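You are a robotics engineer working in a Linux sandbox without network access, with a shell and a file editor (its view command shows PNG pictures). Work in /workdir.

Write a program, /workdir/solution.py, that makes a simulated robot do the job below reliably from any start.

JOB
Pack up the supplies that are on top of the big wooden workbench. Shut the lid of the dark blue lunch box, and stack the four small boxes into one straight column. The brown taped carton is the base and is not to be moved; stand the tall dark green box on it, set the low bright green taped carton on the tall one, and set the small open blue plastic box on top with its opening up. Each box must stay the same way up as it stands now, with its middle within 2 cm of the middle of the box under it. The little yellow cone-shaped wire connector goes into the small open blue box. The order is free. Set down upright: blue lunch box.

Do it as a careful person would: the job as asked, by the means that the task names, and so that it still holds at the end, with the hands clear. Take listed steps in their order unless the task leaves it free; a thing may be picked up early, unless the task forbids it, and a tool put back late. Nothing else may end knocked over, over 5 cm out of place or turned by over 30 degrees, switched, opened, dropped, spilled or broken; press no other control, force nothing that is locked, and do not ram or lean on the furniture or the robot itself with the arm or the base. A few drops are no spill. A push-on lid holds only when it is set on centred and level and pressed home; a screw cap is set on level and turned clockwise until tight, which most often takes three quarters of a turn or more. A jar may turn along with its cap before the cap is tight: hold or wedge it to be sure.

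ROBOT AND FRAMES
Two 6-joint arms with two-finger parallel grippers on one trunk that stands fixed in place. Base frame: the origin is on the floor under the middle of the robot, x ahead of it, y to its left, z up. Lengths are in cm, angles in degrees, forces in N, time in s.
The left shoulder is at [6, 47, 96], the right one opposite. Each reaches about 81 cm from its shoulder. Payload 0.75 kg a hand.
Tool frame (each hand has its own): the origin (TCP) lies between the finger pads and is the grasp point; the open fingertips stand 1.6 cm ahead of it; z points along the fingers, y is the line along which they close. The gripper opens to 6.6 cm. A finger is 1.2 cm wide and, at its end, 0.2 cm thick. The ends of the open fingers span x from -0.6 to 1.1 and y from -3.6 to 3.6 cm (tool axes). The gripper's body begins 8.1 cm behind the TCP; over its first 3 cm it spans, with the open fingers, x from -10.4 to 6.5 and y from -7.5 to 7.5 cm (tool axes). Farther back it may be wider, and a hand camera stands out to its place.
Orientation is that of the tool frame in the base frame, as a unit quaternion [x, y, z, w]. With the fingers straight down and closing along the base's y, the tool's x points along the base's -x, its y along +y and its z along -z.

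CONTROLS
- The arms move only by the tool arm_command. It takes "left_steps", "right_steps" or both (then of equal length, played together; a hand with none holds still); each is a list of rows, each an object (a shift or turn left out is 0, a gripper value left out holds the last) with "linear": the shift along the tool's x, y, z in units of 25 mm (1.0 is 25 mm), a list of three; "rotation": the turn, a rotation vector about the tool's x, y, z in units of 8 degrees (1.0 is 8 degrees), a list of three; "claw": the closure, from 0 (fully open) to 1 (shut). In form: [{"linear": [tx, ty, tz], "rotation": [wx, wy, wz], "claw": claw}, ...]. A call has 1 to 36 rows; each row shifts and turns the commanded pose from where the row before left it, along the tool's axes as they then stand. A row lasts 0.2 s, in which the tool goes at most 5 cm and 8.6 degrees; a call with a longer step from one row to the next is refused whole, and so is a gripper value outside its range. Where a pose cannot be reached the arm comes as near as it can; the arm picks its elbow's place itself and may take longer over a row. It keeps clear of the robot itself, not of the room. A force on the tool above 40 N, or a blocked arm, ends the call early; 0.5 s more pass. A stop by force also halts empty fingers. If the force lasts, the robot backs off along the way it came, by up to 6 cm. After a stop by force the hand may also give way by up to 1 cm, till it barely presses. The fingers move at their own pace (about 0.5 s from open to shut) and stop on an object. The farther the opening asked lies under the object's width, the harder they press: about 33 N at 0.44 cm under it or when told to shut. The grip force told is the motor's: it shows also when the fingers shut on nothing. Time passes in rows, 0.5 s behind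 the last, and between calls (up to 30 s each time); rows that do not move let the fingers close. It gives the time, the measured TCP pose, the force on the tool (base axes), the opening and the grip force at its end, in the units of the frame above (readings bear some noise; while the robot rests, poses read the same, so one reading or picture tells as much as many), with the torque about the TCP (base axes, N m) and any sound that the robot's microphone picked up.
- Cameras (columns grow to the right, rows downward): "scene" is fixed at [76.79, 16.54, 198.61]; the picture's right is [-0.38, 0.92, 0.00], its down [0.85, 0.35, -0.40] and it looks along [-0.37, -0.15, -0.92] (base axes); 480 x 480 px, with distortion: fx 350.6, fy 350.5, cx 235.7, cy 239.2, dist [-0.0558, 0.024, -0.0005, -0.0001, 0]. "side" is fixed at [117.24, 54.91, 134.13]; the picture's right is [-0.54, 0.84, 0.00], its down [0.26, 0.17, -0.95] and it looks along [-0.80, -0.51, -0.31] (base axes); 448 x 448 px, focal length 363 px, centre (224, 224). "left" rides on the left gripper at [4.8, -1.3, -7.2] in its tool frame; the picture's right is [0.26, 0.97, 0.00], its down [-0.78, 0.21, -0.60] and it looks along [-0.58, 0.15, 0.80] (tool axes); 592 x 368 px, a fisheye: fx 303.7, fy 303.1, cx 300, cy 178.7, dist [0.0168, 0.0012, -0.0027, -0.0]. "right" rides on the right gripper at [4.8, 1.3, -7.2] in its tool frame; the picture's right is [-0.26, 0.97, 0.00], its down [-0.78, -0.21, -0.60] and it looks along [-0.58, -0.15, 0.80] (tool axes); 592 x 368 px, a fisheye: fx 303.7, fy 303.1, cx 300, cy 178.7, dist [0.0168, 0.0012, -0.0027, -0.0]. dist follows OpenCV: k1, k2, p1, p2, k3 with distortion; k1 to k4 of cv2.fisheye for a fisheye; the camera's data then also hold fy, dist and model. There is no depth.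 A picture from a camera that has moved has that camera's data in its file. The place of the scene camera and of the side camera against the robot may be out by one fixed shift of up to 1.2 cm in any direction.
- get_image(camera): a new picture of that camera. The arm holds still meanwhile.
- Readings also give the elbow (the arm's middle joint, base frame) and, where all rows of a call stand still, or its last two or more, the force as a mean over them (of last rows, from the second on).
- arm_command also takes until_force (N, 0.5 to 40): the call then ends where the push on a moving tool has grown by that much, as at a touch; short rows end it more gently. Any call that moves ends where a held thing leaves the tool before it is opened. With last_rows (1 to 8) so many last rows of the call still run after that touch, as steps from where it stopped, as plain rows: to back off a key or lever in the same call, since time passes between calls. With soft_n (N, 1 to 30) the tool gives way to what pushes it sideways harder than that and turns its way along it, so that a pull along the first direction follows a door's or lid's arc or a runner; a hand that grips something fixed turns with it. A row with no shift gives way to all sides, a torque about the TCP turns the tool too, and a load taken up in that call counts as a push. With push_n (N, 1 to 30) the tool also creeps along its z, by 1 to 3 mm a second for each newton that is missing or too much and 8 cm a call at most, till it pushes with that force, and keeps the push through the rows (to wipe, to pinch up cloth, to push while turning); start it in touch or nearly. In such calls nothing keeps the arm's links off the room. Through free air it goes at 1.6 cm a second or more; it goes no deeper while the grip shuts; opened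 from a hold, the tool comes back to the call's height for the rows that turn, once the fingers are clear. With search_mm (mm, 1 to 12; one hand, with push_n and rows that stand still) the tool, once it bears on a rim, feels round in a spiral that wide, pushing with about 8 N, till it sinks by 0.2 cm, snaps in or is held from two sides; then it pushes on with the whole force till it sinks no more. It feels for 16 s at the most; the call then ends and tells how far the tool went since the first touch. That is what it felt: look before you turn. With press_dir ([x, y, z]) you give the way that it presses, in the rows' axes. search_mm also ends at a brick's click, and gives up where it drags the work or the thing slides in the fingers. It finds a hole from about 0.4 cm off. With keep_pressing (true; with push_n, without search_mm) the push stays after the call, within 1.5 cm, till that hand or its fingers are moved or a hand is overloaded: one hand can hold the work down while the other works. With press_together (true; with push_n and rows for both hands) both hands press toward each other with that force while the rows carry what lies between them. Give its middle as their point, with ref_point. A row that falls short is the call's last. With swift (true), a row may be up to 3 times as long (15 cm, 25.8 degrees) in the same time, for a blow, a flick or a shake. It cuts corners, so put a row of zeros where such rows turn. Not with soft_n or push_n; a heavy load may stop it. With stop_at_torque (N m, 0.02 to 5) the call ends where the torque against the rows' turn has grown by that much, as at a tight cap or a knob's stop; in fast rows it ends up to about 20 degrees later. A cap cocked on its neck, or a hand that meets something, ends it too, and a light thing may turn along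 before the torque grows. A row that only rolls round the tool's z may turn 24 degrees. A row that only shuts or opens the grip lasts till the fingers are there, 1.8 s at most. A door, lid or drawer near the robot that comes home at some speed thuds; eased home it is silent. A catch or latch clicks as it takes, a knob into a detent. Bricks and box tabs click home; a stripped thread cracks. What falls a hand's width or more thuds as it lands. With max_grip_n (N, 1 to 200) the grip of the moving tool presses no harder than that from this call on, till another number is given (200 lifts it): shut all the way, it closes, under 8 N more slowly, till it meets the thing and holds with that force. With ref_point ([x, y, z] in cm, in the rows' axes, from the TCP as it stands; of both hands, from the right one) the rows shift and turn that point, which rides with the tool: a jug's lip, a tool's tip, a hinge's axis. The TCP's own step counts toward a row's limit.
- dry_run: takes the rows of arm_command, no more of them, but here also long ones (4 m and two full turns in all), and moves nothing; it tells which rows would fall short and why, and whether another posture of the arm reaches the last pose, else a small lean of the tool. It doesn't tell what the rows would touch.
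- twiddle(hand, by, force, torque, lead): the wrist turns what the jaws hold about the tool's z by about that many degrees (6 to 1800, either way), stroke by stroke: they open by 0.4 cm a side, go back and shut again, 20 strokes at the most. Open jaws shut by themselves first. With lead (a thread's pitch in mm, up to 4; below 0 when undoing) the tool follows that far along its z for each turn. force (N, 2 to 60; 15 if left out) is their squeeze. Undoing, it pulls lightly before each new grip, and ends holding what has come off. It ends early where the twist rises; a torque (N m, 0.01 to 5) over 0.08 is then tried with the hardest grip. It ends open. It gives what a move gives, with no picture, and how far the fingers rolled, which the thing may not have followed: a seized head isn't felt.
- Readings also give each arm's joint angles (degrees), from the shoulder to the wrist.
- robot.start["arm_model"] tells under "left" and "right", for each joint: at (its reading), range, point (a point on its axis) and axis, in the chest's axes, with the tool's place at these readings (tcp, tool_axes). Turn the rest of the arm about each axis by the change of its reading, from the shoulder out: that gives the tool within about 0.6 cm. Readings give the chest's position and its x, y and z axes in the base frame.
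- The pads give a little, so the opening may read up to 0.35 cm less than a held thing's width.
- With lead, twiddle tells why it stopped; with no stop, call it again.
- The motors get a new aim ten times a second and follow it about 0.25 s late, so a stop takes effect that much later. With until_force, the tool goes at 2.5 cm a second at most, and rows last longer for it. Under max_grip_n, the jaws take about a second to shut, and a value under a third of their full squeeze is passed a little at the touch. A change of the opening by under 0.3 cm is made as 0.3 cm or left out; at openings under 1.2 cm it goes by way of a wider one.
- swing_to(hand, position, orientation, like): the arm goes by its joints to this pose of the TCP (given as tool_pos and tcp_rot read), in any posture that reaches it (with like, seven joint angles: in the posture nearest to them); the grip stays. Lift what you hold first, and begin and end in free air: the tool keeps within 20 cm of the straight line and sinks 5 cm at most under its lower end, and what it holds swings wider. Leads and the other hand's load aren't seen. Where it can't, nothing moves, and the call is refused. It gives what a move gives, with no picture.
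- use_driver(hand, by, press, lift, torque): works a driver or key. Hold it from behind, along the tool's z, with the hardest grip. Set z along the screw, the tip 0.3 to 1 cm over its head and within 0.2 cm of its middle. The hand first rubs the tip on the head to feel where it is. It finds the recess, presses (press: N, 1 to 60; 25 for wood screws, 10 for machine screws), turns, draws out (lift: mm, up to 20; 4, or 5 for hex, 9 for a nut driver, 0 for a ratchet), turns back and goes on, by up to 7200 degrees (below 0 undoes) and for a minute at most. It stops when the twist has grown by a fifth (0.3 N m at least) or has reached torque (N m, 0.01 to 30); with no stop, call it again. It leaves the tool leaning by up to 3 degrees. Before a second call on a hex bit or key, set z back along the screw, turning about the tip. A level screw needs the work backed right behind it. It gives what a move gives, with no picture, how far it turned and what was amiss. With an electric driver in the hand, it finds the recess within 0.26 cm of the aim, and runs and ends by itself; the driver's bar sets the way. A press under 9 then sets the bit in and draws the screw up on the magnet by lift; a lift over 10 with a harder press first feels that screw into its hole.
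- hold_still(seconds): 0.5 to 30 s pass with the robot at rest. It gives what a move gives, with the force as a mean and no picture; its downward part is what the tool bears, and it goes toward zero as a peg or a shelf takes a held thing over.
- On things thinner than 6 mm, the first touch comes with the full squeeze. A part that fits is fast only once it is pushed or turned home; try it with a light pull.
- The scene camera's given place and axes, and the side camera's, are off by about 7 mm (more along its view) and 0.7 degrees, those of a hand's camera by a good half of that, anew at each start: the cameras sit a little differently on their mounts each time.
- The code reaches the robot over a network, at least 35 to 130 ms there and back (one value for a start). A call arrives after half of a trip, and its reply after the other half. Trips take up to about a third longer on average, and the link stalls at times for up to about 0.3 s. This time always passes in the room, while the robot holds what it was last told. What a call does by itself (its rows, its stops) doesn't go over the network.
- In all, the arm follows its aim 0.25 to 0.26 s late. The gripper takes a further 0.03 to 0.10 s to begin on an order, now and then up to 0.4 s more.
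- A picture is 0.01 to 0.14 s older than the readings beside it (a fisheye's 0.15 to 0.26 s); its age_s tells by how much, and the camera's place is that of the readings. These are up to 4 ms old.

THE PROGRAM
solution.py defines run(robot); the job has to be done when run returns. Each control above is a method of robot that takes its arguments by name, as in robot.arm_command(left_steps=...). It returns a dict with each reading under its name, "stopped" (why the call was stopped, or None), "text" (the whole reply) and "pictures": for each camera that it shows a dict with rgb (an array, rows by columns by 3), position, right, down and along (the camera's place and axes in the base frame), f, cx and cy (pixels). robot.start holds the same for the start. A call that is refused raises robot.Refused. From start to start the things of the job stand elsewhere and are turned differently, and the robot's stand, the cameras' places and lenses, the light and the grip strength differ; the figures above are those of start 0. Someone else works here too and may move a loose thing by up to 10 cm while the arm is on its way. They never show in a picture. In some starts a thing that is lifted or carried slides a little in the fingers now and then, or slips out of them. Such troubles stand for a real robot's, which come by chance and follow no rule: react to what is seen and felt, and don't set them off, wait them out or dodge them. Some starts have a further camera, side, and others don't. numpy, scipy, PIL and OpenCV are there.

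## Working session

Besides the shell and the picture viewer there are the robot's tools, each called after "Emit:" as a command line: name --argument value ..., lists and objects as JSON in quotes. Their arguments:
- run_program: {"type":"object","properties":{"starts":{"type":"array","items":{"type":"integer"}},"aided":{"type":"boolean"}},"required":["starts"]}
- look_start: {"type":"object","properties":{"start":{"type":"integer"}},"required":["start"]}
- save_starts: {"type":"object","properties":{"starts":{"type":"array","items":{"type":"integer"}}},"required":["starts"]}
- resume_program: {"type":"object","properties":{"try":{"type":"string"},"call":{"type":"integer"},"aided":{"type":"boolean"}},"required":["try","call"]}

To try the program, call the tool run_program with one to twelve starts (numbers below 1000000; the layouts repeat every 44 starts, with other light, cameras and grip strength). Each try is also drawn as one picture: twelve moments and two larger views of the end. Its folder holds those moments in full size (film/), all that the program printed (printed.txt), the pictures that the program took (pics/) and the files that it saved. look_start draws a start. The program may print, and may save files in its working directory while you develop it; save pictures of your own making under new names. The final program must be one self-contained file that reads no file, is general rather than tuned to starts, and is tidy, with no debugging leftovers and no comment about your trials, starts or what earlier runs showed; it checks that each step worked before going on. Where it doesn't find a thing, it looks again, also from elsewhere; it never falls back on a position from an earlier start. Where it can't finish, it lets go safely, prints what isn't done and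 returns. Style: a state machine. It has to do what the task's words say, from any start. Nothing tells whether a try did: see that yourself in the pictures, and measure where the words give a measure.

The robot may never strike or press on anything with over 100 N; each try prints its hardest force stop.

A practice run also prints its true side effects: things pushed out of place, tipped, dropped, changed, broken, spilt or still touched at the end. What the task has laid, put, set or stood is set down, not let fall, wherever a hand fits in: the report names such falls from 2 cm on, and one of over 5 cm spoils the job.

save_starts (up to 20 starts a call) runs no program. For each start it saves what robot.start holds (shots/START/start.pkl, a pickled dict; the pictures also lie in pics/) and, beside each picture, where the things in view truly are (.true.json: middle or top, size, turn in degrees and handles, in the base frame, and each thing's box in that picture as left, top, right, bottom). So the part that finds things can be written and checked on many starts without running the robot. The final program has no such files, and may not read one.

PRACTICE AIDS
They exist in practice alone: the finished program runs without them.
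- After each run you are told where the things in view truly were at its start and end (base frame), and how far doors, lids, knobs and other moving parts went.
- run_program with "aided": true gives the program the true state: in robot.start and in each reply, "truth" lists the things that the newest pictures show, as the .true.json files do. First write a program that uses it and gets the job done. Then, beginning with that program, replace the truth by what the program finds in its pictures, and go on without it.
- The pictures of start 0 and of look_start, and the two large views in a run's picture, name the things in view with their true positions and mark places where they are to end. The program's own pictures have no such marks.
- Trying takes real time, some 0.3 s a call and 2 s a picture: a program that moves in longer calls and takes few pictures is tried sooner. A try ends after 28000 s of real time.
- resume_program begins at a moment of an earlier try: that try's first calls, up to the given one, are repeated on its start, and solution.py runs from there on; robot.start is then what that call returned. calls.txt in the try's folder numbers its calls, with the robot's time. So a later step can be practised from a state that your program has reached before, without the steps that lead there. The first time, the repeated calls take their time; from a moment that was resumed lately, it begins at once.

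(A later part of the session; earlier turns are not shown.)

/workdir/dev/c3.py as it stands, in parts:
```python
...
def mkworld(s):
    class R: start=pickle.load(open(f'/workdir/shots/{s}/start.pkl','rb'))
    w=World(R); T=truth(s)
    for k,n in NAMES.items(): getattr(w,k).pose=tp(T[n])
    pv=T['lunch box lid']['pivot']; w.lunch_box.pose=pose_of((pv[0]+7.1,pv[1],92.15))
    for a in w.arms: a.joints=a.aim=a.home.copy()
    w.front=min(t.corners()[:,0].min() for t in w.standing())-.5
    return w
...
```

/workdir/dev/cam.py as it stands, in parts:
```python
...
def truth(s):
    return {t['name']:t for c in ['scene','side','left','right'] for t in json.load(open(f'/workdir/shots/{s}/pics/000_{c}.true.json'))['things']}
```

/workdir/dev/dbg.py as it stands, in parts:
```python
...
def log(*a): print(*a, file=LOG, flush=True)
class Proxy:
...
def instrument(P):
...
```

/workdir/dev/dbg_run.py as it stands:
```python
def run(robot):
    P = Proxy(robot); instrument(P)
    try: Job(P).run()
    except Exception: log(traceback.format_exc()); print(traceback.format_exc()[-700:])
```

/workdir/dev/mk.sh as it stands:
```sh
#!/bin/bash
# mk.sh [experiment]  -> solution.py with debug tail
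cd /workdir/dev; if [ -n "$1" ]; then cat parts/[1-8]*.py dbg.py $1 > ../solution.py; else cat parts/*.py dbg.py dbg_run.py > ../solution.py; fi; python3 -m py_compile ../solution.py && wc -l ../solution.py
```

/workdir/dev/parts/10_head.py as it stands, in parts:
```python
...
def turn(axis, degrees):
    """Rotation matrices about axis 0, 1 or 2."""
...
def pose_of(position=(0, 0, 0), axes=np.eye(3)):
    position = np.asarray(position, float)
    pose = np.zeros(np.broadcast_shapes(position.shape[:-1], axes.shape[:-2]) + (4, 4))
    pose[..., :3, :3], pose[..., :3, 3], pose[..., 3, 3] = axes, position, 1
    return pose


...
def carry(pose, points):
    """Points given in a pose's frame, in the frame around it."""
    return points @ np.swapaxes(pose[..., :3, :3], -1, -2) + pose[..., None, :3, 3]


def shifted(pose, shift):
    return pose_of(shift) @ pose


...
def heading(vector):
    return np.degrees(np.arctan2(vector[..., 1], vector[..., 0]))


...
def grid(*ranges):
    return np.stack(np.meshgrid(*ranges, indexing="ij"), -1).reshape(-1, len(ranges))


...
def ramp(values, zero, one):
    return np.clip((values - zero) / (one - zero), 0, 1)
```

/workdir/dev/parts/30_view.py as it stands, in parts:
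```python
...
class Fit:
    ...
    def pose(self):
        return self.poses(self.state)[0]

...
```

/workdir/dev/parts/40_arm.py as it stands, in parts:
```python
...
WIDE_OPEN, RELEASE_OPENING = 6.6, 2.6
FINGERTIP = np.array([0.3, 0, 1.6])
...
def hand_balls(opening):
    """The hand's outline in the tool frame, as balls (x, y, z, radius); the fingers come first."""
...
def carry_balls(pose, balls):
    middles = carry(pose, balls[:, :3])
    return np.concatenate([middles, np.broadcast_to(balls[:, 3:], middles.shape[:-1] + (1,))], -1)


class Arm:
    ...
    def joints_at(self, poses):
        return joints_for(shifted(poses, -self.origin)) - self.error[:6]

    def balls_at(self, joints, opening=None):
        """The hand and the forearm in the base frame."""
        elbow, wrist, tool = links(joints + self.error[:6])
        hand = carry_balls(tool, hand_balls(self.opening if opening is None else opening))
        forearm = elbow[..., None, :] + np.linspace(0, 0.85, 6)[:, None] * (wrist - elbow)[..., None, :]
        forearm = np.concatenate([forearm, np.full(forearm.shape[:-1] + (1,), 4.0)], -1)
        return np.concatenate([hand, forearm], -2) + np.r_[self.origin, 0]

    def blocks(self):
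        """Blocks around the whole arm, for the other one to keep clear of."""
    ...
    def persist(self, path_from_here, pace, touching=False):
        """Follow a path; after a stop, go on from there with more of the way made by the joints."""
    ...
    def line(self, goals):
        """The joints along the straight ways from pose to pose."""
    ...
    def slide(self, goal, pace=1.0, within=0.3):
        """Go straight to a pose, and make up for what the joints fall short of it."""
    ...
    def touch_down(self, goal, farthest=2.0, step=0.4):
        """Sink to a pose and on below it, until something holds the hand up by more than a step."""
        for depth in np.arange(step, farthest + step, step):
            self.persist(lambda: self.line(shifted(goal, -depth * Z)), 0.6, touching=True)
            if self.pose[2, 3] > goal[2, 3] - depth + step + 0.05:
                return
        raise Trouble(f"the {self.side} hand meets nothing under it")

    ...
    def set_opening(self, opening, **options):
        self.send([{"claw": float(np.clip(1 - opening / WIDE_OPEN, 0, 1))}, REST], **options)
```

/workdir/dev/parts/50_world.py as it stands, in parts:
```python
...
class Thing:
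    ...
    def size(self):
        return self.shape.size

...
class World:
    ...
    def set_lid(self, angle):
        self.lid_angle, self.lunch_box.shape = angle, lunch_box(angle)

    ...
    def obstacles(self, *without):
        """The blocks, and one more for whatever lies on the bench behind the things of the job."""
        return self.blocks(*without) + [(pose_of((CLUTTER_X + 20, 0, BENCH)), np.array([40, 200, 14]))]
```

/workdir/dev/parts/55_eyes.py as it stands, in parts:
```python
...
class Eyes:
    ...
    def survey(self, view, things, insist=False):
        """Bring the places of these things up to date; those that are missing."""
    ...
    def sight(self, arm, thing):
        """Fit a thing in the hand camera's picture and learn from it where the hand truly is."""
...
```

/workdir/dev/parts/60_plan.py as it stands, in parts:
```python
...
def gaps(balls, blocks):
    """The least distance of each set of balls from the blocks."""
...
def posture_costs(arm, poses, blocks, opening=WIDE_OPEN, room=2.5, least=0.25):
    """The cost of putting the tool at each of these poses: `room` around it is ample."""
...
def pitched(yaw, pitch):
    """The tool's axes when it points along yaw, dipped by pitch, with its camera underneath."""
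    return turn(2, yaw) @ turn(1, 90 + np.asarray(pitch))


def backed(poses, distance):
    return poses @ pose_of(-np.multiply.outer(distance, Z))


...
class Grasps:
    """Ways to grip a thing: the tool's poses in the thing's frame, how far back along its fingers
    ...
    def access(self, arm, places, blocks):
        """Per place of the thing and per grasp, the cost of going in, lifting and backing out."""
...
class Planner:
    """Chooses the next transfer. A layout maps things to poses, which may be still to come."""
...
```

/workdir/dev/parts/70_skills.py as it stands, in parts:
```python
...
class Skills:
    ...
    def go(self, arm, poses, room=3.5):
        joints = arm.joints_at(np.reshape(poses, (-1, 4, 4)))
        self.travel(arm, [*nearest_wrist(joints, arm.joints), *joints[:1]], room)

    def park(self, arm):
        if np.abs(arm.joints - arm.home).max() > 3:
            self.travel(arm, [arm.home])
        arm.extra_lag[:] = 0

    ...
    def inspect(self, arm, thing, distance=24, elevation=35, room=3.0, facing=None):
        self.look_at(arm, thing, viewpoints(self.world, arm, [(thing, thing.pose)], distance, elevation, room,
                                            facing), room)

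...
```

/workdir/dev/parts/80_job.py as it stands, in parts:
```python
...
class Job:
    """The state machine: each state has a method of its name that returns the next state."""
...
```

```bash
cd /workdir/dev; grep -v "follow miss" ../runs/019_start5/log.txt | cut -c1-190 | tail -130 | head -110
```

```text
  #47 t59 l swing_to [68.45 13.38 97.71] q [ 37  48  51 -56  39  70] F [ 20 -18   2] w 3.08 0.0   
  #48 t59 l swing_to [68.44 14.21 97.71] q [ 36  46  54 -56  37  71] F [ 20 -19   2] w 3.08 0.1   
  #49 t60 l 2 [68.45 14.25 97.72] q [ 36  46  54 -56  37  71] F [ 18 -17   1] w 3.08 0.1   
  #50 t63 l 9 [68.62 14.92 99.91] q [ 35  45  51 -51  40  65] F [ 1  0 -8] w 3.08 0.1   
  #51 t64 l swing_to [68.73 15.27 99.91] q [ 35  45  51 -51  40  65] F [ 14 -11  -3] w 3.08 0.1   
  #52 t65 l swing_to [ 68.61  22.96 104.25] q [ 30  37  55 -46  46  58] F [ 22 -13   0] w 3.08 0.1   
  #53 t66 l swing_to [ 66.91  30.09 108.09] q [ 25  30  59 -40  53  51] F [ 21 -11   4] w 3.08 0.1   
  #54 t67 l swing_to [ 64.67  34.94 110.64] q [ 21  24  62 -36  58  46] F [21 -8  4] w 3.08 0.1   
  #55 t72 l 22 [ 31.08  51.56 121.96] q [-10 -25  85   0 100   0] F [10  2 10] w 3.08 0.1   
===== SURVEY cpu 5
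  #56 pic scene
    survey lunch box (array([ 60.51, -33.92,  92.15]), 0) truth [59.0, -34.0, 92.1] yaw 90.0 tilt 0
    survey brown carton (array([59.49,  7.9 , 93.  ]), 110) truth [57.5, 7.9, 93.0] yaw 112.0 tilt 0
    survey tall dark green box (array([60.4 , -3.65, 97.5 ]), -2) truth [58.5, -3.6, 97.5] yaw 0.0 tilt 0
    survey bright green carton (array([71.67,  9.67, 92.  ]), -1) truth [69.3, 9.7, 92.0] yaw 0.0 tilt 0
    survey open blue box (array([68.97, 42.85, 93.5 ]), -3) truth [66.7, 42.8, 93.5] yaw 0.0 tilt 0
    survey wire connector (array([61.12, 26.34, 91.2 ]), 60) truth [58.8, 26.2, 91.2] yaw 49.0 tilt 0
    missing []
== moved [0. 0. 0.] 0.0 0.0 0
  #57 t75 l 2 [ 31.04  51.58 121.92] q [-10 -25  85  -1 100   0] F [2 2 4] w 6.57 0.0   
  #58 t80 l 20 [ 59.21  15.77 103.76] q [30 27 65  0 48  2] F [-17   9  -5] w 6.57 0.2   
  #59 pic left
    fit [9. 5. 4.] #59 f0.84 s1.00 o0.93 x1.3 pose [71.67  9.65 92.  ] yaw-0.2 lean0.0 cam [-0.05  0.23  0.25 -0.84  0.42  0.21]
    sight left bright green carton OK err [-0.03  0.06 -0.16 -0.84 -0.35 -0.2   2.21  0.54  0.18] rel [-10.28   6.33  12.09] truth [69.3, 9.7, 92.0] yaw 0.0 tilt 0
== drag 0 30 inf
  #60 t82 l 7 [ 60.51  15.27 103.07] q [32 30 62 -7 48  9] F [-14  12  -4] w 6.57 0.0   
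  #61 t83 l swing_to [ 60.71  15.17 102.58] q [32 31 61 -8 48 11] F [-17  11  -4] w 6.57 0.1   
  #62 t84 l swing_to [ 61.77  14.55 101.71] q [ 34  34  58 -16  48  20] F [-17  11  -4] w 6.57 0.0   
  #63 t85 l swing_to [ 62.86  13.68 101.07] q [ 35  37  55 -22  48  27] F [-18  15  -5] w 6.57 0.1   
  #64 t86 l swing_to [ 63.69  12.95 100.35] q [ 37  40  52 -28  48  35] F [-17  15  -3] w 6.57 0.0   
  #65 t87 l swing_to [64.52 12.11 99.83] q [ 38  43  50 -35  48  43] F [-19  16  -2] w 6.57 0.1   
  #66 t88 l swing_to [65.25 11.06 99.46] q [ 39  46  47 -42  48  51] F [-19  17  -1] w 6.57 0.1   
  #67 t89 l swing_to [65.79  9.83 99.12] q [ 41  49  43 -48  48  58] F [-19  19  -1] w 6.57 0.1   
  #68 t90 l swing_to [65.91  9.24 98.97] q [ 42  51  42 -51  48  63] F [-19  17  -2] w 6.57 0.1   
  #69 t91 l 2 [65.92  9.22 98.99] q [ 42  51  42 -51  48  63] F [-18  16   0] w 6.57 0.0   
  #70 pic left
    fit [9. 5. 4.] #70 f0.88 s0.38 o0.81 x1.3 pose [71.67  9.67 92.  ] yaw-0.7 lean0.0 cam [ 0.05 -0.32 -0.09  0.81 -0.57 -0.19]
    sight left bright green carton OK err [-0.06  0.13 -0.13  0.08 -0.43 -0.11  2.18  0.18  0.01] rel [-3.54 -0.53  7.01] truth [69.3, 9.7, 92.0] yaw 0.0 tilt 0
  #71 t97 l 2 [65.97  9.   99.02] q [ 42  51  42 -52  48  63] F [-5  4  3] w 0.08 0.1 {'max_grip_n': 10}  
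  #72 t98 l swing_to [65.99  8.93 98.94] q [ 42  51  41 -51  48  63] F [-21  19  -2] w 0.08 0.1   
  #73 t98 l swing_to [66.63  9.1  98.38] q [ 41  53  39 -50  48  62] F [-21  19  -1] w 0.08 0.0   
  #74 t99 l swing_to [67.17  9.55 97.71] q [ 41  54  38 -50  48  62] F [-22  19  -1] w 0.08 0.1   
  #75 t100 l swing_to [67.77  9.6  97.44] q [ 40  56  35 -49  48  60] F [-22  18  -1] w 0.08 0.0   
  #76 t101 l swing_to [68.28  9.51 97.47] q [ 40  58  32 -48  48  59] F [-24  18   3] w 0.08 0.1   
  #77 t102 l 2 [68.3   9.52 97.47] q [ 40  58  32 -48  48  59] F [-18  13   4] w 0.08 0.0   
  #78 t103 l swing_to [68.32  9.52 97.45] q [ 40  58  31 -48  49  58] F [-22  19   2] w 0.08 0.0   
  #79 t104 l swing_to [68.32  9.54 97.42] q [ 40  58  31 -48  49  58] F [-17  10   6] w 0.08 0.0   
  #80 t105 l 2 [68.33  9.54 97.41] q [ 40  58  31 -48  49  59] F [-13   8   7] w 0.08 0.1   
  #81 t106 l swing_to [68.5   9.44 97.44] q [ 40  58  30 -47  49  58] F [ 12 -14  12] w 0.08 0.1   
  #82 t106 l swing_to [68.54  9.43 97.51] q [ 40  58  30 -48  48  58] F [-1 -3 12] w 0.08 0.0   
  #83 t107 l 2 [68.55  9.43 97.5 ] q [ 40  58  30 -48  48  58] F [-1 -3 12] w 0.08 0.1   
  #84 t110 l 9 [68.56  9.46 97.56] q [ 40  57  33 -50  47  61] F [-9  2 20] w 0.08 0.1   
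    == touched at 2.1 above goal (2.5, 0.5)
  #85 t112 l 9 [68.62  9.45 97.71] q [ 40  57  34 -51  46  62] F [  8 -13  18] w 0.08 0.0   
  #86 t113 l swing_to [68.29 10.39 97.72] q [ 39  54  39 -52  44  65] F [ 22 -22   3] w 0.08 0.1   
  #87 t114 l swing_to [67.92 11.27 97.73] q [ 39  51  46 -54  42  68] F [ 23 -20   3] w 0.08 0.0   
  #88 t115 l swing_to [67.52 12.   97.74] q [ 38  48  50 -56  41  71] F [ 20 -18   1] w 0.08 0.0   
  #89 t116 l swing_to [67.09 12.78 97.74] q [ 38  46  54 -58  39  73] F [ 20 -19   2] w 0.08 0.0   
  #90 t117 l swing_to [66.69 13.55 97.75] q [ 38  44  58 -60  38  76] F [ 19 -17   2] w 0.08 0.1   
  #91 t118 l 2 [66.66 13.59 97.75] q [ 38  44  59 -60  38  76] F [ 17 -16   1] w 0.08 0.1   
  #92 t120 l 9 [ 66.71  13.83 100.06] q [ 37  42  56 -55  40  70] F [ 1 -1 -8] w 0.08 0.0   
  #93 t121 l swing_to [ 66.88  14.3  100.01] q [ 37  42  56 -55  40  69] F [ 19 -15  -2] w 0.08 0.0   
  #94 t122 l swing_to [ 66.98  22.43 104.49] q [ 32  35  59 -48  47  61] F [ 21 -12   0] w 0.08 0.1   
  #95 t123 l swing_to [ 65.93  28.17 107.35] q [ 27  29  62 -44  52  56] F [ 20 -10   2] w 0.08 0.1   
  #96 t128 l 24 [ 30.88  51.62 122.02] q [-10 -25  85   0 100   0] F [11  0  9] w 0.08 0.2   
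===== SURVEY cpu 8
  #97 pic scene
    survey lunch box (array([ 60.51, -33.92,  92.15]), 0) truth [59.0, -34.0, 92.1] yaw 90.0 tilt 0
    survey brown carton (array([59.49,  7.9 , 93.  ]), 110) truth [57.5, 8.1, 93.0] yaw 112.0 tilt 0
    survey tall dark green box (array([60.4 , -3.65, 97.5 ]), -2) truth [58.5, -3.6, 97.5] yaw 0.0 tilt 0
    survey bright green carton (array([71.67,  9.67, 92.  ]), -1) truth [69.3, 9.7, 92.0] yaw 0.0 tilt 0
    survey open blue box (array([68.97, 42.85, 93.5 ]), -3) truth [66.7, 42.8, 93.5] yaw 0.0 tilt 0
    survey wire connector (array([61.12, 26.34, 91.2 ]), 60) truth [58.8, 26.2, 91.2] yaw 49.0 tilt 0
    missing []
== moved [0. 0. 0.] 0.0 0.0 0
  #98 t132 l 2 [ 30.85  51.62 121.99] q [-10 -25  85  -1 100   0] F [0 1 2] w 6.57 0.0   
  #99 t137 l 21 [ 59.36  15.62 103.82] q [31 28 64  0 49  2] F [-17  10  -4] w 6.57 0.1   
  #100 pic left
    fit [9. 5. 4.] #100 f0.84 s0.98 o0.93 x1.3 pose [71.67  9.65 92.  ] yaw-0.2 lean0.0 cam [-0.12  0.18  0.26 -0.91  0.42  0.24]
    sight left bright green carton OK err [-0.06  0.06 -0.18 -0.73 -0.4  -0.38  2.16  0.53  0.16] rel [-10.16   6.16  12.15] truth [69.3, 9.7, 92.0] yaw 0.0 tilt 0
== drag 0 30 inf
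  #101 t139 l 6 [ 60.26  15.39 103.14] q [32 30 62 -5 48  7] F [-17  11  -4] w 6.57 0.0   
  #102 t140 l swing_to [ 60.47  15.24 102.9 ] q [32 30 62 -7 48  9] F [-17  12  -4] w 6.57 0.0   
  #103 t141 l swing_to [ 61.51  14.61 101.93] q [ 33  33  59 -14  48  17] F [-17  13  -3] w 6.57 0.0   
  #104 t142 l swing_to [ 62.51  14.01 101.15] q [ 35  36  56 -20  48  25] F [-17  13  -4] w 6.57 0.2   
  #105 t143 l swing_to [ 63.51  13.11 100.62] q [ 36  39  53 -26  48  33] F [-19  16  -5] w 6.57 0.1   
  #106 t144 l swing_to [ 64.41  12.27 100.06] q [ 38  42  50 -33  48  40] F [-20  16  -4] w 6.57 0.0   
  #107 t145 l swing_to [65.03 11.4  99.62] q [ 39  45  48 -40  48  49] F [-17  15  -1] w 6.57 0.1   
  #108 t146 l swing_to [65.55 10.28 99.2 ] q [ 40  48  45 -47  48  57] F [-19  17   0] w 6.57 0.1   
  #109 t147 l swing_to [65.97  9.27 99.05] q [ 42  51  42 -52  48  63] F [-20  19   0] w 6.57 0.1   
  #110 t148 l 2 [65.99  9.25 99.06] q [ 42  51  42 -52  48  63] F [-18  17  -1] w 6.57 0.1   
  #111 pic left
    fit [9. 5. 4.] #111 f0.88 s0.35 o0.80 x1.1 pose [71.67  9.67 92.  ] yaw-0.7 lean0.0 cam [ 0.1  -0.25 -0.08  0.77 -0.39 -0.16]
    sight left bright green carton OK err [-0.05  0.11 -0.12 -0.04 -0.43 -0.16  2.19  0.2   0.05] rel [-3.47 -0.48  7.12] truth [69.3, 9.7, 92.0] yaw 0.0 tilt 0
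  #112 t152 l 2 [66.02  9.19 99.05] q [ 42  51  42 -52  48  63] F [-7  8  2] w 3.0 0.0 {'max_grip_n': 10}  
  #113 t153 l swing_to [66.03  9.11 99.08] q [ 42  51  41 -51  48  62] F [-21  19  -2] w 3.0 0.0   
  #114 t154 l swing_to [66.55  9.4  98.42] q [ 41  52  40 -51  48  62] F [-22  17  -1] w 3.0 0.0   
  #115 t154 l swing_to [67.19  9.69 97.83] q [ 40  54  38 -50  48  61] F [-18  17   0] w 3.0 0.2   
  #116 t155 l swing_to [67.77  9.66 97.46] q [ 40  56  36 -49  48  60] F [-23  20   1] w 3.0 0.0   
  #117 t156 l swing_to [68.29  9.63 97.4 ] q [ 40  57  32 -47  48  59] F [-22  17   3] w 3.0 0.0   
  #118 t157 l 2 [68.33  9.62 97.4 ] q [ 40  58  32 -47  49  58] F [-10   8   4] w 3.0 0.1   
  #119 t158 l swing_to [68.36  9.64 97.38] q [ 40  58  31 -47  49  58] F [-23  19   0] w 3.0 0.0   
  #120 t159 l swing_to [68.46  9.68 97.42] q [ 40  58  31 -47  49  58] F [-20  17   6] w 3.0 0.1   
  #121 t160 l 2 [68.48  9.7  97.43] q [ 40  58  31 -48  49  59] F [-4  1  9] w 3.0 0.1   
  #122 t162 l 6 [68.52  9.54 97.48] q [ 40  59  30 -48  49  57] F [-21  17   9] w 3.0 0.3   
  #123 t164 l 10 [68.63  9.51 97.57] q [ 40  58  32 -50  47  60] F [ 3 -6 22] w 3.0 0.1   
    == touched at 2.1 above goal (2.5, 0.5)
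  #124 t167 l 10 [68.73  9.42 97.78] q [ 40  57  33 -51  46  61] F [  7 -11  20] w 3.0 0.0   
  #125 t168 l swing_to [68.17  9.78 97.83] q [ 40  55  38 -52  45  64] F [ 20 -14   3] w 3.0 0.1   
  #126 t169 l swing_to [67.35  9.96 97.8 ] q [ 40  52  42 -54  45  67] F [ 24 -18   5] w 3.0 0.1   
```

View /workdir/runs/019_start5/film.png

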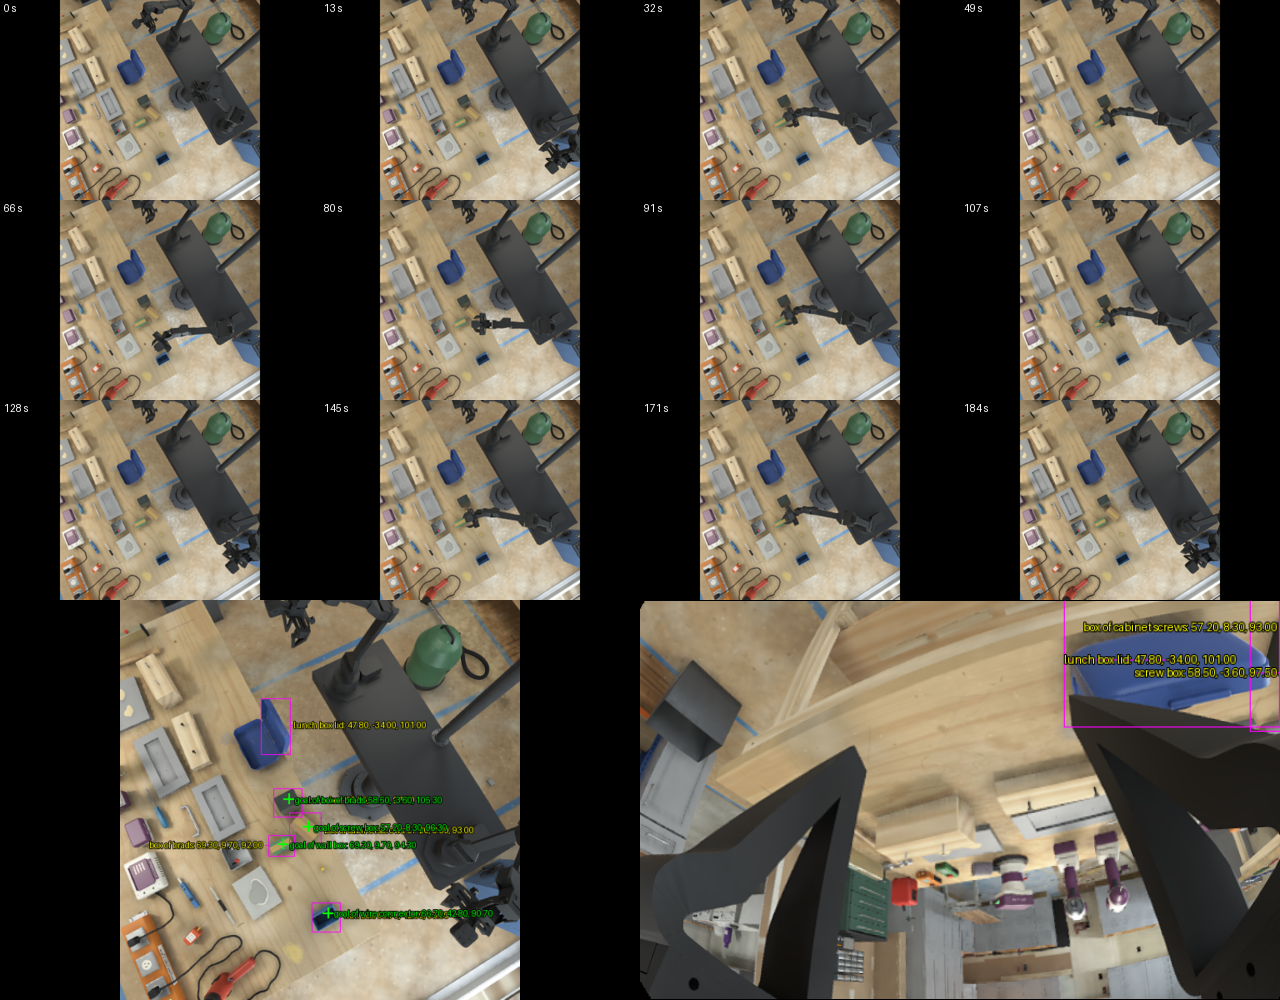

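View /workdir/dev/a.png

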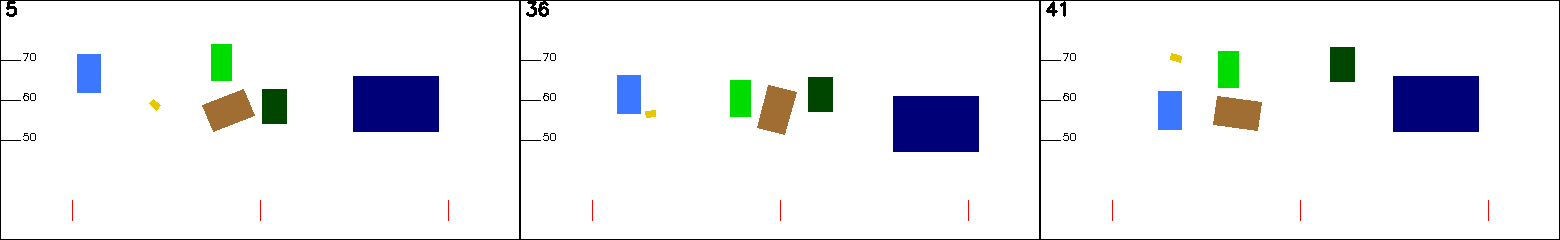

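```bash
cd /workdir/dev; cat > c6.py <<'E'
from c3 import *
for s in (5,36,41):
    w=mkworld(s); w.set_lid(0); box=w.low_box
    for arm in w.arms:
      for opening in (0,2.5):
        radial=heading(box.middle-arm.shoulder)
        yaw,pitch,back,side=grid(radial+np.arange(-30,31,10),np.arange(25,76,5),[-3,-2,-1,0],[-1,0,1]).T
        axes=pitched(yaw,pitch); tips=carry(box.pose,np.c_[back,side,0*back+2])
        poses=pose_of(tips-axes@np.array([.8,0,1.6]),axes)
        c=posture_costs(arm,poses,w.obstacles(box),opening)
        print(s,arm.side,opening,[(b,)+tuple(np.round([c[back==b].min(),yaw[back==b][c[back==b].argmin()],pitch[back==b][c[back==b].argmin()],side[back==b][c[back==b].argmin()]],1).tolist()) for b in (-3,-2,-1,0)])
E
cat vis.py; python3 c6.py
```

```text
import sys,glob,pickle,json,time
exec(''.join(open(f).read() for f in sorted(glob.glob('/workdir/dev/parts/[1-8]*.py'))))
from cam import truth,tile,pose,fk
SHAPES={'screw box':plain_box((8.5,6,15),Paint.DARK,Paint.DARK_SIDE,.2),'wall box':plain_box((9.5,5.7,7),Paint.BLUE,Paint.BLUE,.25,.27),
 'box of brads':taped_carton((9,5,4),Paint.GREEN,Paint.GREEN_SIDE,2.45,1.83),'box of cabinet screws':taped_carton((11,7,6),Paint.BROWN,Paint.BROWN_SIDE,2.42,2.75)}
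def tp(t): return pose_of(t['centre'],turn(2,t['yaw']))
def drawfit(im,f,sc=1,off=(0,0),col=(255,0,255)):
    rel=f.relative(f.state); eye=inverse(rel)[:3,3]
    for e in f.shape.edges:
        m,h=e.middle,e.half
        if max((eye-m)@a for a in e.faces)>0:
            uv=f.view.pixels(carry(rel,m+np.linspace(-1,1,9)[:,None]*h))
            if np.abs(uv).max()<3000: cv2.polylines(im,[(((uv-off+.5)*sc-.5)*8).astype(np.int32)],False,col,1,cv2.LINE_AA,3)
def crop(f,size=300,text=''):
    uv=f.view.pixels(carry(f.relative(f.state),f.shape.points)); H,W=f.view.rgb.shape[:2]; uv=np.clip(uv,0,[W,H])
    lo,hi=uv.min(0),uv.max(0); h=int((hi-lo).max()*.62+5); c=((lo+hi)/2).astype(int)
    im=cv2.copyMakeBorder(f.view.rgb.astype(np.uint8),400,400,400,400,0)[c[1]-h+400:c[1]+h+400,c[0]-h+400:c[0]+h+400]
    im=cv2.resize(im,(size,size),interpolation=cv2.INTER_CUBIC); drawfit(im,f,size/(2*h),c-h)
    cv2.putText(im,text,(3,14),0,0.45,(255,255,255),3);cv2.putText(im,text,(3,14),0,0.45,(200,0,0),1); return im
def finger_mask(view,tool,w):
    for s in(-1,1):
        P=np.array([(.2+sx*(.5+.33*d),s*(w/2+o),1.6-d) for d in np.linspace(0,7.5,16) for sx in(-1,1) for o in(.13*d,.15+min(.42*d,3))])
        uv=view.pixels(carry(inverse(view.pose)@tool,P)).reshape(-1,4,2)
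        for a,b in zip(uv[:-1],uv[1:]): cv2.fillConvexPoly(view.open,cv2.convexHull(np.r_[a,b].astype(np.int32)),0)
    view.open=cv2.erode(view.open,np.ones((15,15)))
5 left 0 [(-3, 0.3, -60.5, 25.0, 1.0), (-2, 0.3, -60.5, 25.0, 1.0), (-1, 0.3, -50.5, 30.0, 1.0), (0, 0.6, -50.5, 30.0, 1.0)]
5 left 2.5 [(-3, 2.1, -60.5, 40.0, 1.0), (-2, 1.1, -60.5, 25.0, 1.0), (-1, 0.6, -60.5, 25.0, 1.0), (0, 0.6, -50.5, 30.0, 1.0)]
5 right 0 [(-3, inf, 11.9, 25.0, -1.0), (-2, inf, 11.9, 25.0, -1.0), (-1, inf, 11.9, 25.0, -1.0), (0, inf, 11.9, 25.0, -1.0)]
5 right 2.5 [(-3, inf, 11.9, 25.0, -1.0), (-2, inf, 11.9, 25.0, -1.0), (-1, inf, 11.9, 25.0, -1.0), (0, inf, 11.9, 25.0, -1.0)]
36 left 0 [(-3, 0.0, -64.3, 25.0, -1.0), (-2, 0.0, -64.3, 25.0, -1.0), (-1, 0.0, -64.3, 25.0, -1.0), (0, 0.0, -64.3, 25.0, -1.0)]
36 left 2.5 [(-3, 0.0, -64.3, 25.0, -1.0), (-2, 0.0, -64.3, 25.0, -1.0), (-1, 0.0, -64.3, 25.0, -1.0), (0, 0.0, -64.3, 25.0, -1.0)]
36 right 0 [(-3, inf, 16.3, 25.0, -1.0), (-2, inf, 16.3, 25.0, -1.0), (-1, inf, 16.3, 25.0, -1.0), (0, inf, 16.3, 25.0, -1.0)]
36 right 2.5 [(-3, inf, 16.3, 25.0, -1.0), (-2, inf, 16.3, 25.0, -1.0), (-1, inf, 16.3, 25.0, -1.0), (0, inf, 16.3, 25.0, -1.0)]
41 left 0 [(-3, 1.6, -5.4, 55.0, 1.0), (-2, 0.8, -5.4, 55.0, 1.0), (-1, 0.6, -35.4, 50.0, 1.0), (0, 0.6, -35.4, 50.0, 1.0)]
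41 left 2.5 [(-3, 1.4, 4.6, 50.0, 1.0), (-2, 0.8, -5.4, 55.0, 1.0), (-1, 0.8, -25.4, 55.0, 1.0), (0, 0.7, -35.4, 50.0, 1.0)]
41 right 0 [(-3, inf, 16.5, 25.0, -1.0), (-2, inf, 16.5, 25.0, -1.0), (-1, inf, 16.5, 25.0, -1.0), (0, inf, 16.5, 25.0, -1.0)]
41 right 2.5 [(-3, inf, 16.5, 25.0, -1.0), (-2, inf, 16.5, 25.0, -1.0), (-1, inf, 16.5, 25.0, -1.0), (0, inf, 16.5, 25.0, -1.0)]
```

```bash
cd /workdir/dev; cat > x6.py <<'E'
def run(robot):
    P = Proxy(robot); instrument(P)
    try:
        j = Job(P); j.survey(); w = j.world; arm = w.arms[0]; sk = j.skills; box = w.low_box
        sk.inspect(arm, box, distance=36, elevation=45, room=7)
        for opening, shift, press, back in ((0, (-2, 4, 0), 0.9, -2.5), (2.5, (-2, 3, 0), 0.9, -1), (0, (-2, 3, 0), 1.6, -2.5)):
            arm.set_opening(WIDE_OPEN); sk.inspect(arm, box); t0 = dict(P.truth['box of brads'])
            yaw, pitch = grid(heading(box.middle - arm.shoulder) + np.arange(-30, 31, 10), np.arange(30, 76, 5)).T
            axes = pitched(yaw, pitch); poses = pose_of(carry(box.pose, np.array([[back, .5, 2]])) - axes @ np.array([.8, 0, 1.6]), axes)
            c = posture_costs(arm, poses, w.obstacles(box), opening) + np.abs(pitch - 50) / 50; p = poses[c.argmin()]; log('== drag', yaw[c.argmin()], pitch[c.argmin()], c.min())
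            sk.go(arm, shifted(backed(p, 3), 2 * Z)); j.eyes.sight(arm, box); arm.set_opening(opening, max_grip_n=10); arm.slide(shifted(p, 1.2 * Z))
            arm.touch_down(p, 2.5, 0.5); z = arm.pose[2, 3]; P.get_image(camera='left')
            arm.persist(lambda g=shifted(arm.pose, np.array(shift) - press * Z), h=shifted(arm.pose, -press * Z): arm.line([h, g]), 0.8, touching=True)
            P.get_image(camera='left'); arm.slide(shifted(arm.pose, 3 * Z), within=1.5)
            sk.park(arm); j.survey(); t1 = P.truth['box of brads']; log('== moved', np.array(t1['centre']) - t0['centre'], t0['yaw'], t1['yaw'], t1.get('tilt'))
    except Exception: log(traceback.format_exc())
E
./mk.sh x6.py
```

```text
2049 ../solution.py
```

Emit:
run_program --starts '[5]' --aided true

```text
start 5: the program ran to its end; ended at 160 s after 110 calls; force stops 0; side effects: none; picture: runs/020_start5/film.png
truly, at the start (base frame, cm): lunch box lid middle [47.8, -34.0, 101.0], turned to 105.0 degrees (shut 0.0, open 105.0); screw box middle [58.5, -3.6, 97.5], turned 0.0 degrees; box of cabinet screws middle [57.4, 7.9, 93.0], turned 112.0 degrees; box of brads middle [69.3, 9.7, 92.0], turned 0.0 degrees; wall box middle [66.7, 42.8, 93.5], turned 0.0 degrees; wire connector middle [58.8, 26.2, 91.2], turned 49.0 degrees; lunch box middle [59.0, -34.0, 92.1], turned 90.0 degrees
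truly, at the end (base frame, cm): lunch box lid middle [47.8, -34.0, 101.0], turned to 105.0 degrees (shut 0.0, open 105.0); screw box middle [58.5, -3.6, 97.5], turned 0.0 degrees; box of cabinet screws middle [57.4, 7.9, 93.0], turned 112.0 degrees; box of brads middle [69.3, 9.7, 92.0], turned 0.0 degrees; wall box middle [66.7, 42.8, 93.5], turned 0.0 degrees; wire connector middle [58.8, 26.2, 91.2], turned 49.0 degrees
truly, parts that move: lunch box lid turns from 0 (shut) to 105 (open) degrees: 105 at the start, 105 to 105 on the way, 105 at the end; voltage pen power button slides from 0 (shut) to 3 (open) mm: -0 at the start, -0 to -0 on the way, -0 at the end
```

```bash
cd /workdir/dev; grep -A9 "== touched" ../runs/020_start5/log.txt | cut -c1-130; grep "== \|Error" ../runs/020_start5/log.txt
```

```text
    == touched at 0.2 above goal (2.5, 0.5)
  #36 pic left
  #37 t50 l 7 [66.58 10.61 95.47] q [ 23  49  53  55  38 -69] F [ 8 -2  8] w 0.0 26.0   
  #38 t51 l swing_to [66.31 11.45 95.5 ] q [ 22  47  56  56  38 -71] F [22 -9 -3] w 0.0 25.7   
  #39 t52 l swing_to [65.82 12.2  95.51] q [ 22  45  58  57  38 -73] F [ 23 -10   0] w 0.0 25.9   
  #40 t53 l swing_to [65.36 13.09 95.13] q [ 21  44  62  59  37 -76] F [20 -8 -2] w 0.0 26.0   
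  #41 t55 l 8 [64.43 14.72 94.62] q [ 20  41  68  63  37 -81] F [22 -9 -4] w 0.0 25.6   
    follow miss [ 0.08  0.09 -0.    0.32  0.05  0.49] dq [-0.06 -0.1   0.02  0.72 -0.45 -0.79] moved [ 3.2 -7.4 15.4 -9.6 -1.3 13.
  #42 pic left
  #43 t58 l 8 [64.2  14.86 97.26] q [ 20  39  66  58  39 -75] F [ 1 -1 -7] w 0.0 25.8   
--
    == touched at 0.1 above goal (2.5, 0.5)
  #68 pic left
  #69 t98 l 6 [68.   10.49 95.44] q [ 22  52  46  54  40 -67] F [18 -6 10] w 2.7 0.0   
  #70 t98 l swing_to [67.49 11.43 95.48] q [ 22  50  50  55  39 -69] F [25 -9 -1] w 2.7 0.1   
  #71 t99 l swing_to [66.95 12.2  95.48] q [ 21  48  54  58  39 -72] F [24 -9 -1] w 2.7 0.0   
  #72 t100 l swing_to [66.47 12.84 95.47] q [ 21  46  58  60  38 -75] F [23 -8  0] w 2.7 0.1   
  #73 t101 l swing_to [66.   13.69 95.39] q [ 20  44  61  62  38 -78] F [20 -8 -2] w 2.7 0.1   
  #74 t102 l 2 [65.93 13.79 95.19] q [ 20  44  62  62  38 -78] F [18 -6 -3] w 2.7 0.1   
    follow miss [ 0.17  0.25  0.61 -0.47 -0.47  0.68] dq [ 0.19 -0.64  0.39 -0.56 -0.52  0.2 ] moved [ 2.1 -7.5 15.8 -8.9 -2.5 12.
  #75 pic left
--
    == touched at 0.1 above goal (2.5, 0.5)
  #102 pic left
  #103 t147 l 7 [66.46 10.57 95.47] q [ 23  48  53  57  38 -71] F [ 2  1 10] w 0.0 0.1   
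  #104 t148 l swing_to [66.01 11.37 95.47] q [ 22  47  57  58  37 -74] F [20 -8  1] w 0.0 0.0   
  #105 t149 l swing_to [65.43 12.13 95.49] q [ 22  45  60  60  37 -77] F [21 -8  2] w 0.0 0.1   
  #106 t151 l 9 [64.3  13.73 93.69] q [ 20  43  67  64  37 -82] F [22 -9 -5] w 0.0 0.1   
    follow miss [ 0.02  0.06 -0.21  0.27  0.15  0.1 ] dq [ 0.    0.13 -0.02  0.39 -0.09 -0.28] moved [ 2.1 -6.1 14.4 -9.7 -2.1 13.
  #107 pic left
  #108 t154 l 8 [64.25 13.87 96.22] q [ 20  41  66  59  38 -76] F [ 0 -2 -8] w 0.0 0.1   
    follow miss [-0.07  0.13 -0.46  0.48  0.22  0.11] dq [ 0.    0.03  0.54  0.24 -0.27  0.12] moved [ 0.  -2.1 -2.1  4.5  1.9 -5.
===== SURVEY cpu 0
== drag -59.627395255089404 30.0 0.9696040217349958
    == touched at 0.2 above goal (2.5, 0.5)
===== SURVEY cpu 4
== moved [0. 0. 0.] 0.0 0.0 0
== drag -59.62697923520284 30.0 1.5553590647109425
    == touched at 0.1 above goal (2.5, 0.5)
===== SURVEY cpu 7
== moved [0. 0. 0.] 0.0 0.0 0
== drag -59.6267987032969 30.0 0.9348119602324129
    == touched at 0.1 above goal (2.5, 0.5)
===== SURVEY cpu 9
== moved [0. 0. 0.] 0.0 0.0 0
```

```bash
cd /workdir/dev; cat > c6.py <<'E'
from c3 import *
def rakes(box, side):
    yaw,pitch,roll,back,depth,out=grid(side*np.arange(0,61,7.5),np.arange(30,71,5),side*np.arange(-40,41,10),[1,2,3,3.6],[1.2],[.6,1,1.4]).T
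    axes=pitched(yaw,pitch)@turn(2,roll)
    tips=np.c_[-back,side*(box.size[1]/2+out),box.size[2]/2-depth]
    poses=pose_of(tips-axes@(FINGERTIP+side*Y*WIDE_OPEN/2),axes)
    f=hand_balls(WIDE_OPEN)[:24].reshape(6,4,4); f=np.concatenate([f,f*[1,0,1,1]+np.sign(f)*[0,3.3,0,0]],1); pts=np.r_[np.linspace(f[0],f[-1],26).reshape(-1,4),hand_balls(WIDE_OPEN)[24:]]
    room=gaps(carry_balls(poses,pts),[(np.eye(4),box.size)])
    g=Grasps(poses,1.8+(depth+1.8)/-axes[:,2,2],ramp(room,.6,.25),WIDE_OPEN); k=room>.25
    return g[k],np.c_[yaw,pitch,roll,back,depth,out,room][k]
for s in (5,36,41,20,24,28,29):
    w=mkworld(s); w.set_lid(0); box=w.low_box; p=Planner(w)
    for arm in w.arms:
      for side in (-1,1):
        g,par=rakes(box,side); ends=box.pose@pose_of(axes=turn(2,[0,180]))
        c=g.access(arm,ends,p.blocks(p.layout,box))+g.costs
        if np.isinf(c.min()): continue
        print(s,arm.side,side,len(par),'finite',np.isfinite(c).sum())
        for i in np.argsort(c.ravel())[:4]:
            e,k=np.unravel_index(i,c.shape); q=arm.joints_at(ends[e]@g.poses[k]); print('    %.1f'%c[e,k],e,par[k],q.round(),'gap %.1f'%gaps(arm.balls_at(q,6.6),p.blocks(p.layout,box)))
E
python3 c6.py
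```

```text
36 left -1 1383 finite 296
    2.6 0 [-30.    45.   -20.     3.6    1.2    0.6    0.31] [-37.  31.  81.  13.  24. -37.] gap 1.1
    2.6 0 [-30.    50.   -20.     3.6    1.2    0.6    0.32] [-37.  33.  75.   9.  33. -33.] gap 1.1
    2.7 0 [-45.    65.   -40.     3.6    1.2    0.6    0.31] [-34.  42.  53.  -5.  60. -28.] gap 1.2
    2.7 0 [-30.    40.   -20.     3.6    1.2    0.6    0.25] [-38.  30.  85.  22.  16. -46.] gap 1.1
36 left 1 1383 finite 350
    0.0 0 [  0.    40.   -40.     3.     1.2    1.4    0.83] [ -44.   35.   72.   50.   45. -112.] gap 3.0
    0.0 0 [  0.    50.   -40.     3.6    1.2    1.4    0.93] [-43.  37.  63.  33.  53. -97.] gap 3.1
    0.0 0 [  0.    40.   -40.     3.6    1.2    1.4    0.94] [ -45.   34.   74.   50.   45. -113.] gap 3.1
    0.0 0 [  7.5   40.   -40.     3.6    1.2    1.4    0.79] [ -46.   38.   67.   51.   53. -117.] gap 2.5
41 left -1 1383 finite 177
    3.3 0 [ -7.5   60.   -10.     3.     1.2    0.6    0.49] [-30.  45.  48.  13.  60. -36.] gap 0.9
    3.3 0 [-22.5   65.   -30.     3.6    1.2    0.6    0.33] [-27.  46.  45.   2.  64. -35.] gap 1.3
    3.3 0 [ -7.5   60.   -10.     3.     1.2    1.     0.54] [-30.  46.  47.  13.  60. -36.] gap 0.9
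    3.3 0 [-15.    60.   -10.     3.     1.2    1.     0.51] [-29.  46.  47.   8.  58. -26.] gap 0.9
41 left 1 1383 finite 119
    1.9 0 [  0.    50.   -40.     3.6    1.2    1.4    0.93] [-31.  40.  58.  26.  49. -82.] gap 1.1
    2.0 0 [  0.    50.   -40.     3.     1.2    1.4    0.81] [-31.  41.  56.  25.  50. -81.] gap 1.1
    2.0 0 [  0.    55.   -40.     3.6    1.2    1.4    0.93] [-30.  44.  50.  20.  57. -77.] gap 1.4
    2.1 0 [  0.    55.   -30.     3.6    1.2    1.4    0.44] [-31.  43.  51.  21.  57. -68.] gap 1.4
20 left -1 1383 finite 849
    0.7 0 [-22.5   60.   -20.     1.     1.2    1.     0.48] [-32.  42.  55.   6.  54. -32.] gap 2.0
    0.9 0 [-22.5   60.   -20.     2.     1.2    1.     0.48] [-33.  40.  59.   7.  53. -33.] gap 1.7
    0.9 0 [-30.    60.   -30.     2.     1.2    1.     0.35] [-31.  39.  60.   1.  51. -32.] gap 2.0
    0.9 0 [-30.    60.   -30.     1.     1.2    1.     0.35] [-31.  41.  56.   1.  53. -31.] gap 2.4
20 left 1 1383 finite 533
    0.0 0 [  0.    50.   -40.     3.     1.2    1.4    0.81] [-37.  36.  66.  31.  49. -92.] gap 2.9
    0.0 0 [  0.    50.   -40.     3.6    1.2    1.4    0.93] [-38.  35.  68.  32.  49. -93.] gap 2.9
    0.0 0 [  0.    45.   -40.     1.     1.2    1.4    0.62] [-37.  37.  66.  37.  45. -96.] gap 2.6
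    0.0 0 [  0.    50.   -30.     3.6    1.2    1.4    0.64] [-38.  35.  68.  32.  48. -84.] gap 2.5
24 left -1 1383 finite 958
    1.9 0 [-22.5   35.   -10.     3.6    1.2    0.6    0.34] [-39.  14. 114. -81. -14.  60.] gap 1.4
    1.9 0 [-15.    30.   -10.     3.6    1.2    0.6    0.33] [-44.  15. 116. -72. -26.  45.] gap 1.4
    1.9 0 [-7.5  30.    0.    3.6   1.2   0.6   0.49] [-47.  17. 113. -86. -34.  62.] gap 1.2
    1.9 0 [-22.5   30.   -10.     3.6    1.2    0.6    0.27] [-40.  15. 118. -54. -19.  34.] gap 1.5
24 left 1 1383 finite 771
    0.0 0 [  7.5   60.   -40.     3.6    1.2    1.4    0.73] [ -40.   23.   84.   27.   55. -100.] gap 3.7
    0.0 0 [  0.    30.   -40.     2.     1.2    1.4    0.67] [ -46.   18.  107.   84.   39. -149.] gap 2.9
    0.0 0 [  0.    40.   -40.     2.     1.2    1.4    0.64] [ -43.   18.  100.   60.   37. -125.] gap 3.3
    0.0 0 [  0.    40.   -40.     3.     1.2    1.4    0.83] [ -44.   17.  102.   61.   38. -127.] gap 2.9
28 left -1 1383 finite 330
    2.9 0 [-15.    30.   -10.     3.6    1.2    0.6    0.33] [ -47.   27.   97.   90.   27. -117.] gap 1.0
    2.9 0 [-22.5   35.   -10.     3.6    1.2    0.6    0.34] [-43.  25.  96.  72.  18. -94.] gap 1.0
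    3.0 0 [-15.    35.   -10.     3.6    1.2    0.6    0.38] [-46.  26.  94.  72.  26. -99.] gap 0.9
    3.0 0 [-30.    45.   -20.     3.6    1.2    0.6    0.31] [-40.  26.  89.  19.  21. -45.] gap 1.0
28 left 1 1383 finite 355
    0.0 0 [  0.    55.   -40.     2.     1.2    1.4    0.73] [-43.  36.  63.  28.  57. -93.] gap 3.6
    0.0 0 [  0.    50.   -40.     1.     1.2    1.4    0.68] [-43.  36.  66.  34.  52. -98.] gap 3.1
    0.0 0 [  0.    55.   -40.     3.6    1.2    1.4    0.93] [-44.  33.  68.  29.  55. -95.] gap 2.7
    0.0 0 [  0.    55.   -40.     3.     1.2    1.4    0.79] [-43.  34.  66.  28.  56. -94.] gap 3.1
29 left -1 1383 finite 529
    1.4 0 [-30.    45.   -20.     3.6    1.2    0.6    0.31] [-22.  17. 105. -22.  15.   7.] gap 1.7
    1.5 0 [-30.    50.   -20.     3.6    1.2    0.6    0.32] [-22.  17. 100. -13.  23.  -3.] gap 1.6
    1.6 0 [-45.    65.   -40.     3.6    1.2    0.6    0.31] [-20.  24.  84. -13.  50.  -9.] gap 1.6
    1.6 0 [-37.5   60.   -30.     3.6    1.2    0.6    0.31] [-21.  21.  90. -12.  40.  -6.] gap 1.6
29 left 1 1383 finite 442
    0.0 0 [  0.    40.   -40.     3.     1.2    1.4    0.83] [ -31.   17.  102.   58.   28. -117.] gap 2.9
    0.0 0 [  7.5   50.   -40.     3.6    1.2    1.4    0.77] [ -31.   20.   92.   38.   41. -102.] gap 2.8
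    0.0 0 [  7.5   45.   -40.     3.6    1.2    1.4    0.78] [ -33.   19.   96.   48.   38. -112.] gap 2.5
    0.0 0 [  0.    60.   -40.     3.     1.2    1.4    0.73] [-27.  23.  83.  18.  48. -76.] gap 2.6
```

```bash
cd /workdir/dev; cat > c7.py <<'E'
from c3 import *
from scipy.optimize import differential_evolution
w=mkworld(5); w.set_lid(0); box=w.low_box; p=Planner(w); arm=w.arms[0]; side=-1
f=hand_balls(WIDE_OPEN)[:24].reshape(6,4,4); f=np.concatenate([f,f*[1,0,1,1]+np.sign(f)*[0,3.3,0,0]],1); pts=np.r_[np.linspace(f[0],f[-1],26).reshape(-1,4),hand_balls(WIDE_OPEN)[24:]]
def ev(v,depth,qmin):
    yaw,pitch,roll,back,out=v
    axes=pitched(yaw,pitch)@turn(2,roll)
    tips=np.c_[-back,side*(box.size[1]/2+out),box.size[2]/2-depth+0*out]
    poses=pose_of(tips-axes@(FINGERTIP+side*Y*WIDE_OPEN/2),axes)
    room=gaps(carry_balls(poses,pts),[(np.eye(4),box.size)])
    q=arm.joints_at(box.pose@poses); q=np.nan_to_num(q)
    gap=gaps(carry_balls(box.pose@poses,pts),p.blocks(p.layout,box))
    return room,gap,q[:,2]
for depth in (1.2,.9,.6):
  for qmin in (30,36,42):
    def cost(v):
        room,gap,q=ev(v,depth,qmin); return -np.minimum(np.minimum(room+.5,gap),1.5)+np.maximum(qmin-q,0)*.3
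    r=differential_evolution(cost,[(-70,20),(20,75),(-90,60),(0,4),(.3,2.5)],vectorized=True,updating='deferred',popsize=40,maxiter=80,seed=0)
    print(depth,qmin,r.x,np.ravel(ev(r.x[:,None],depth,qmin)))
E
python3 c7.py
```

```text
1.2 30 [-59.15  29.28 -57.08   0.03   2.07] [-0.12  0.38 30.08]
1.2 36 [-69.55  28.61 -48.87   3.37   0.65] [-0.12  0.39 36.04]
1.2 42 [-67.93  24.96 -46.67   3.3    0.61] [-0.15  0.35 42.  ]
0.9 30 [-66.01  24.15 -79.68   0.     1.63] [ 0.01  0.51 30.  ]
0.9 36 [-69.96  23.85 -49.32   3.57   0.47] [-0.07  0.44 41.28]
0.9 42 [-53.82  27.44 -48.94   0.02   1.42] [-0.27  0.24 42.  ]
0.6 30 [-65.52  23.96 -76.01   0.     1.54] [ 0.13  0.63 30.05]
0.6 36 [-34.25  31.75  23.79   0.01   1.73] [-0.12  0.38 36.01]
0.6 42 [-63.18  20.32 -79.08   0.02   0.77] [-0.15  0.35 42.  ]
```

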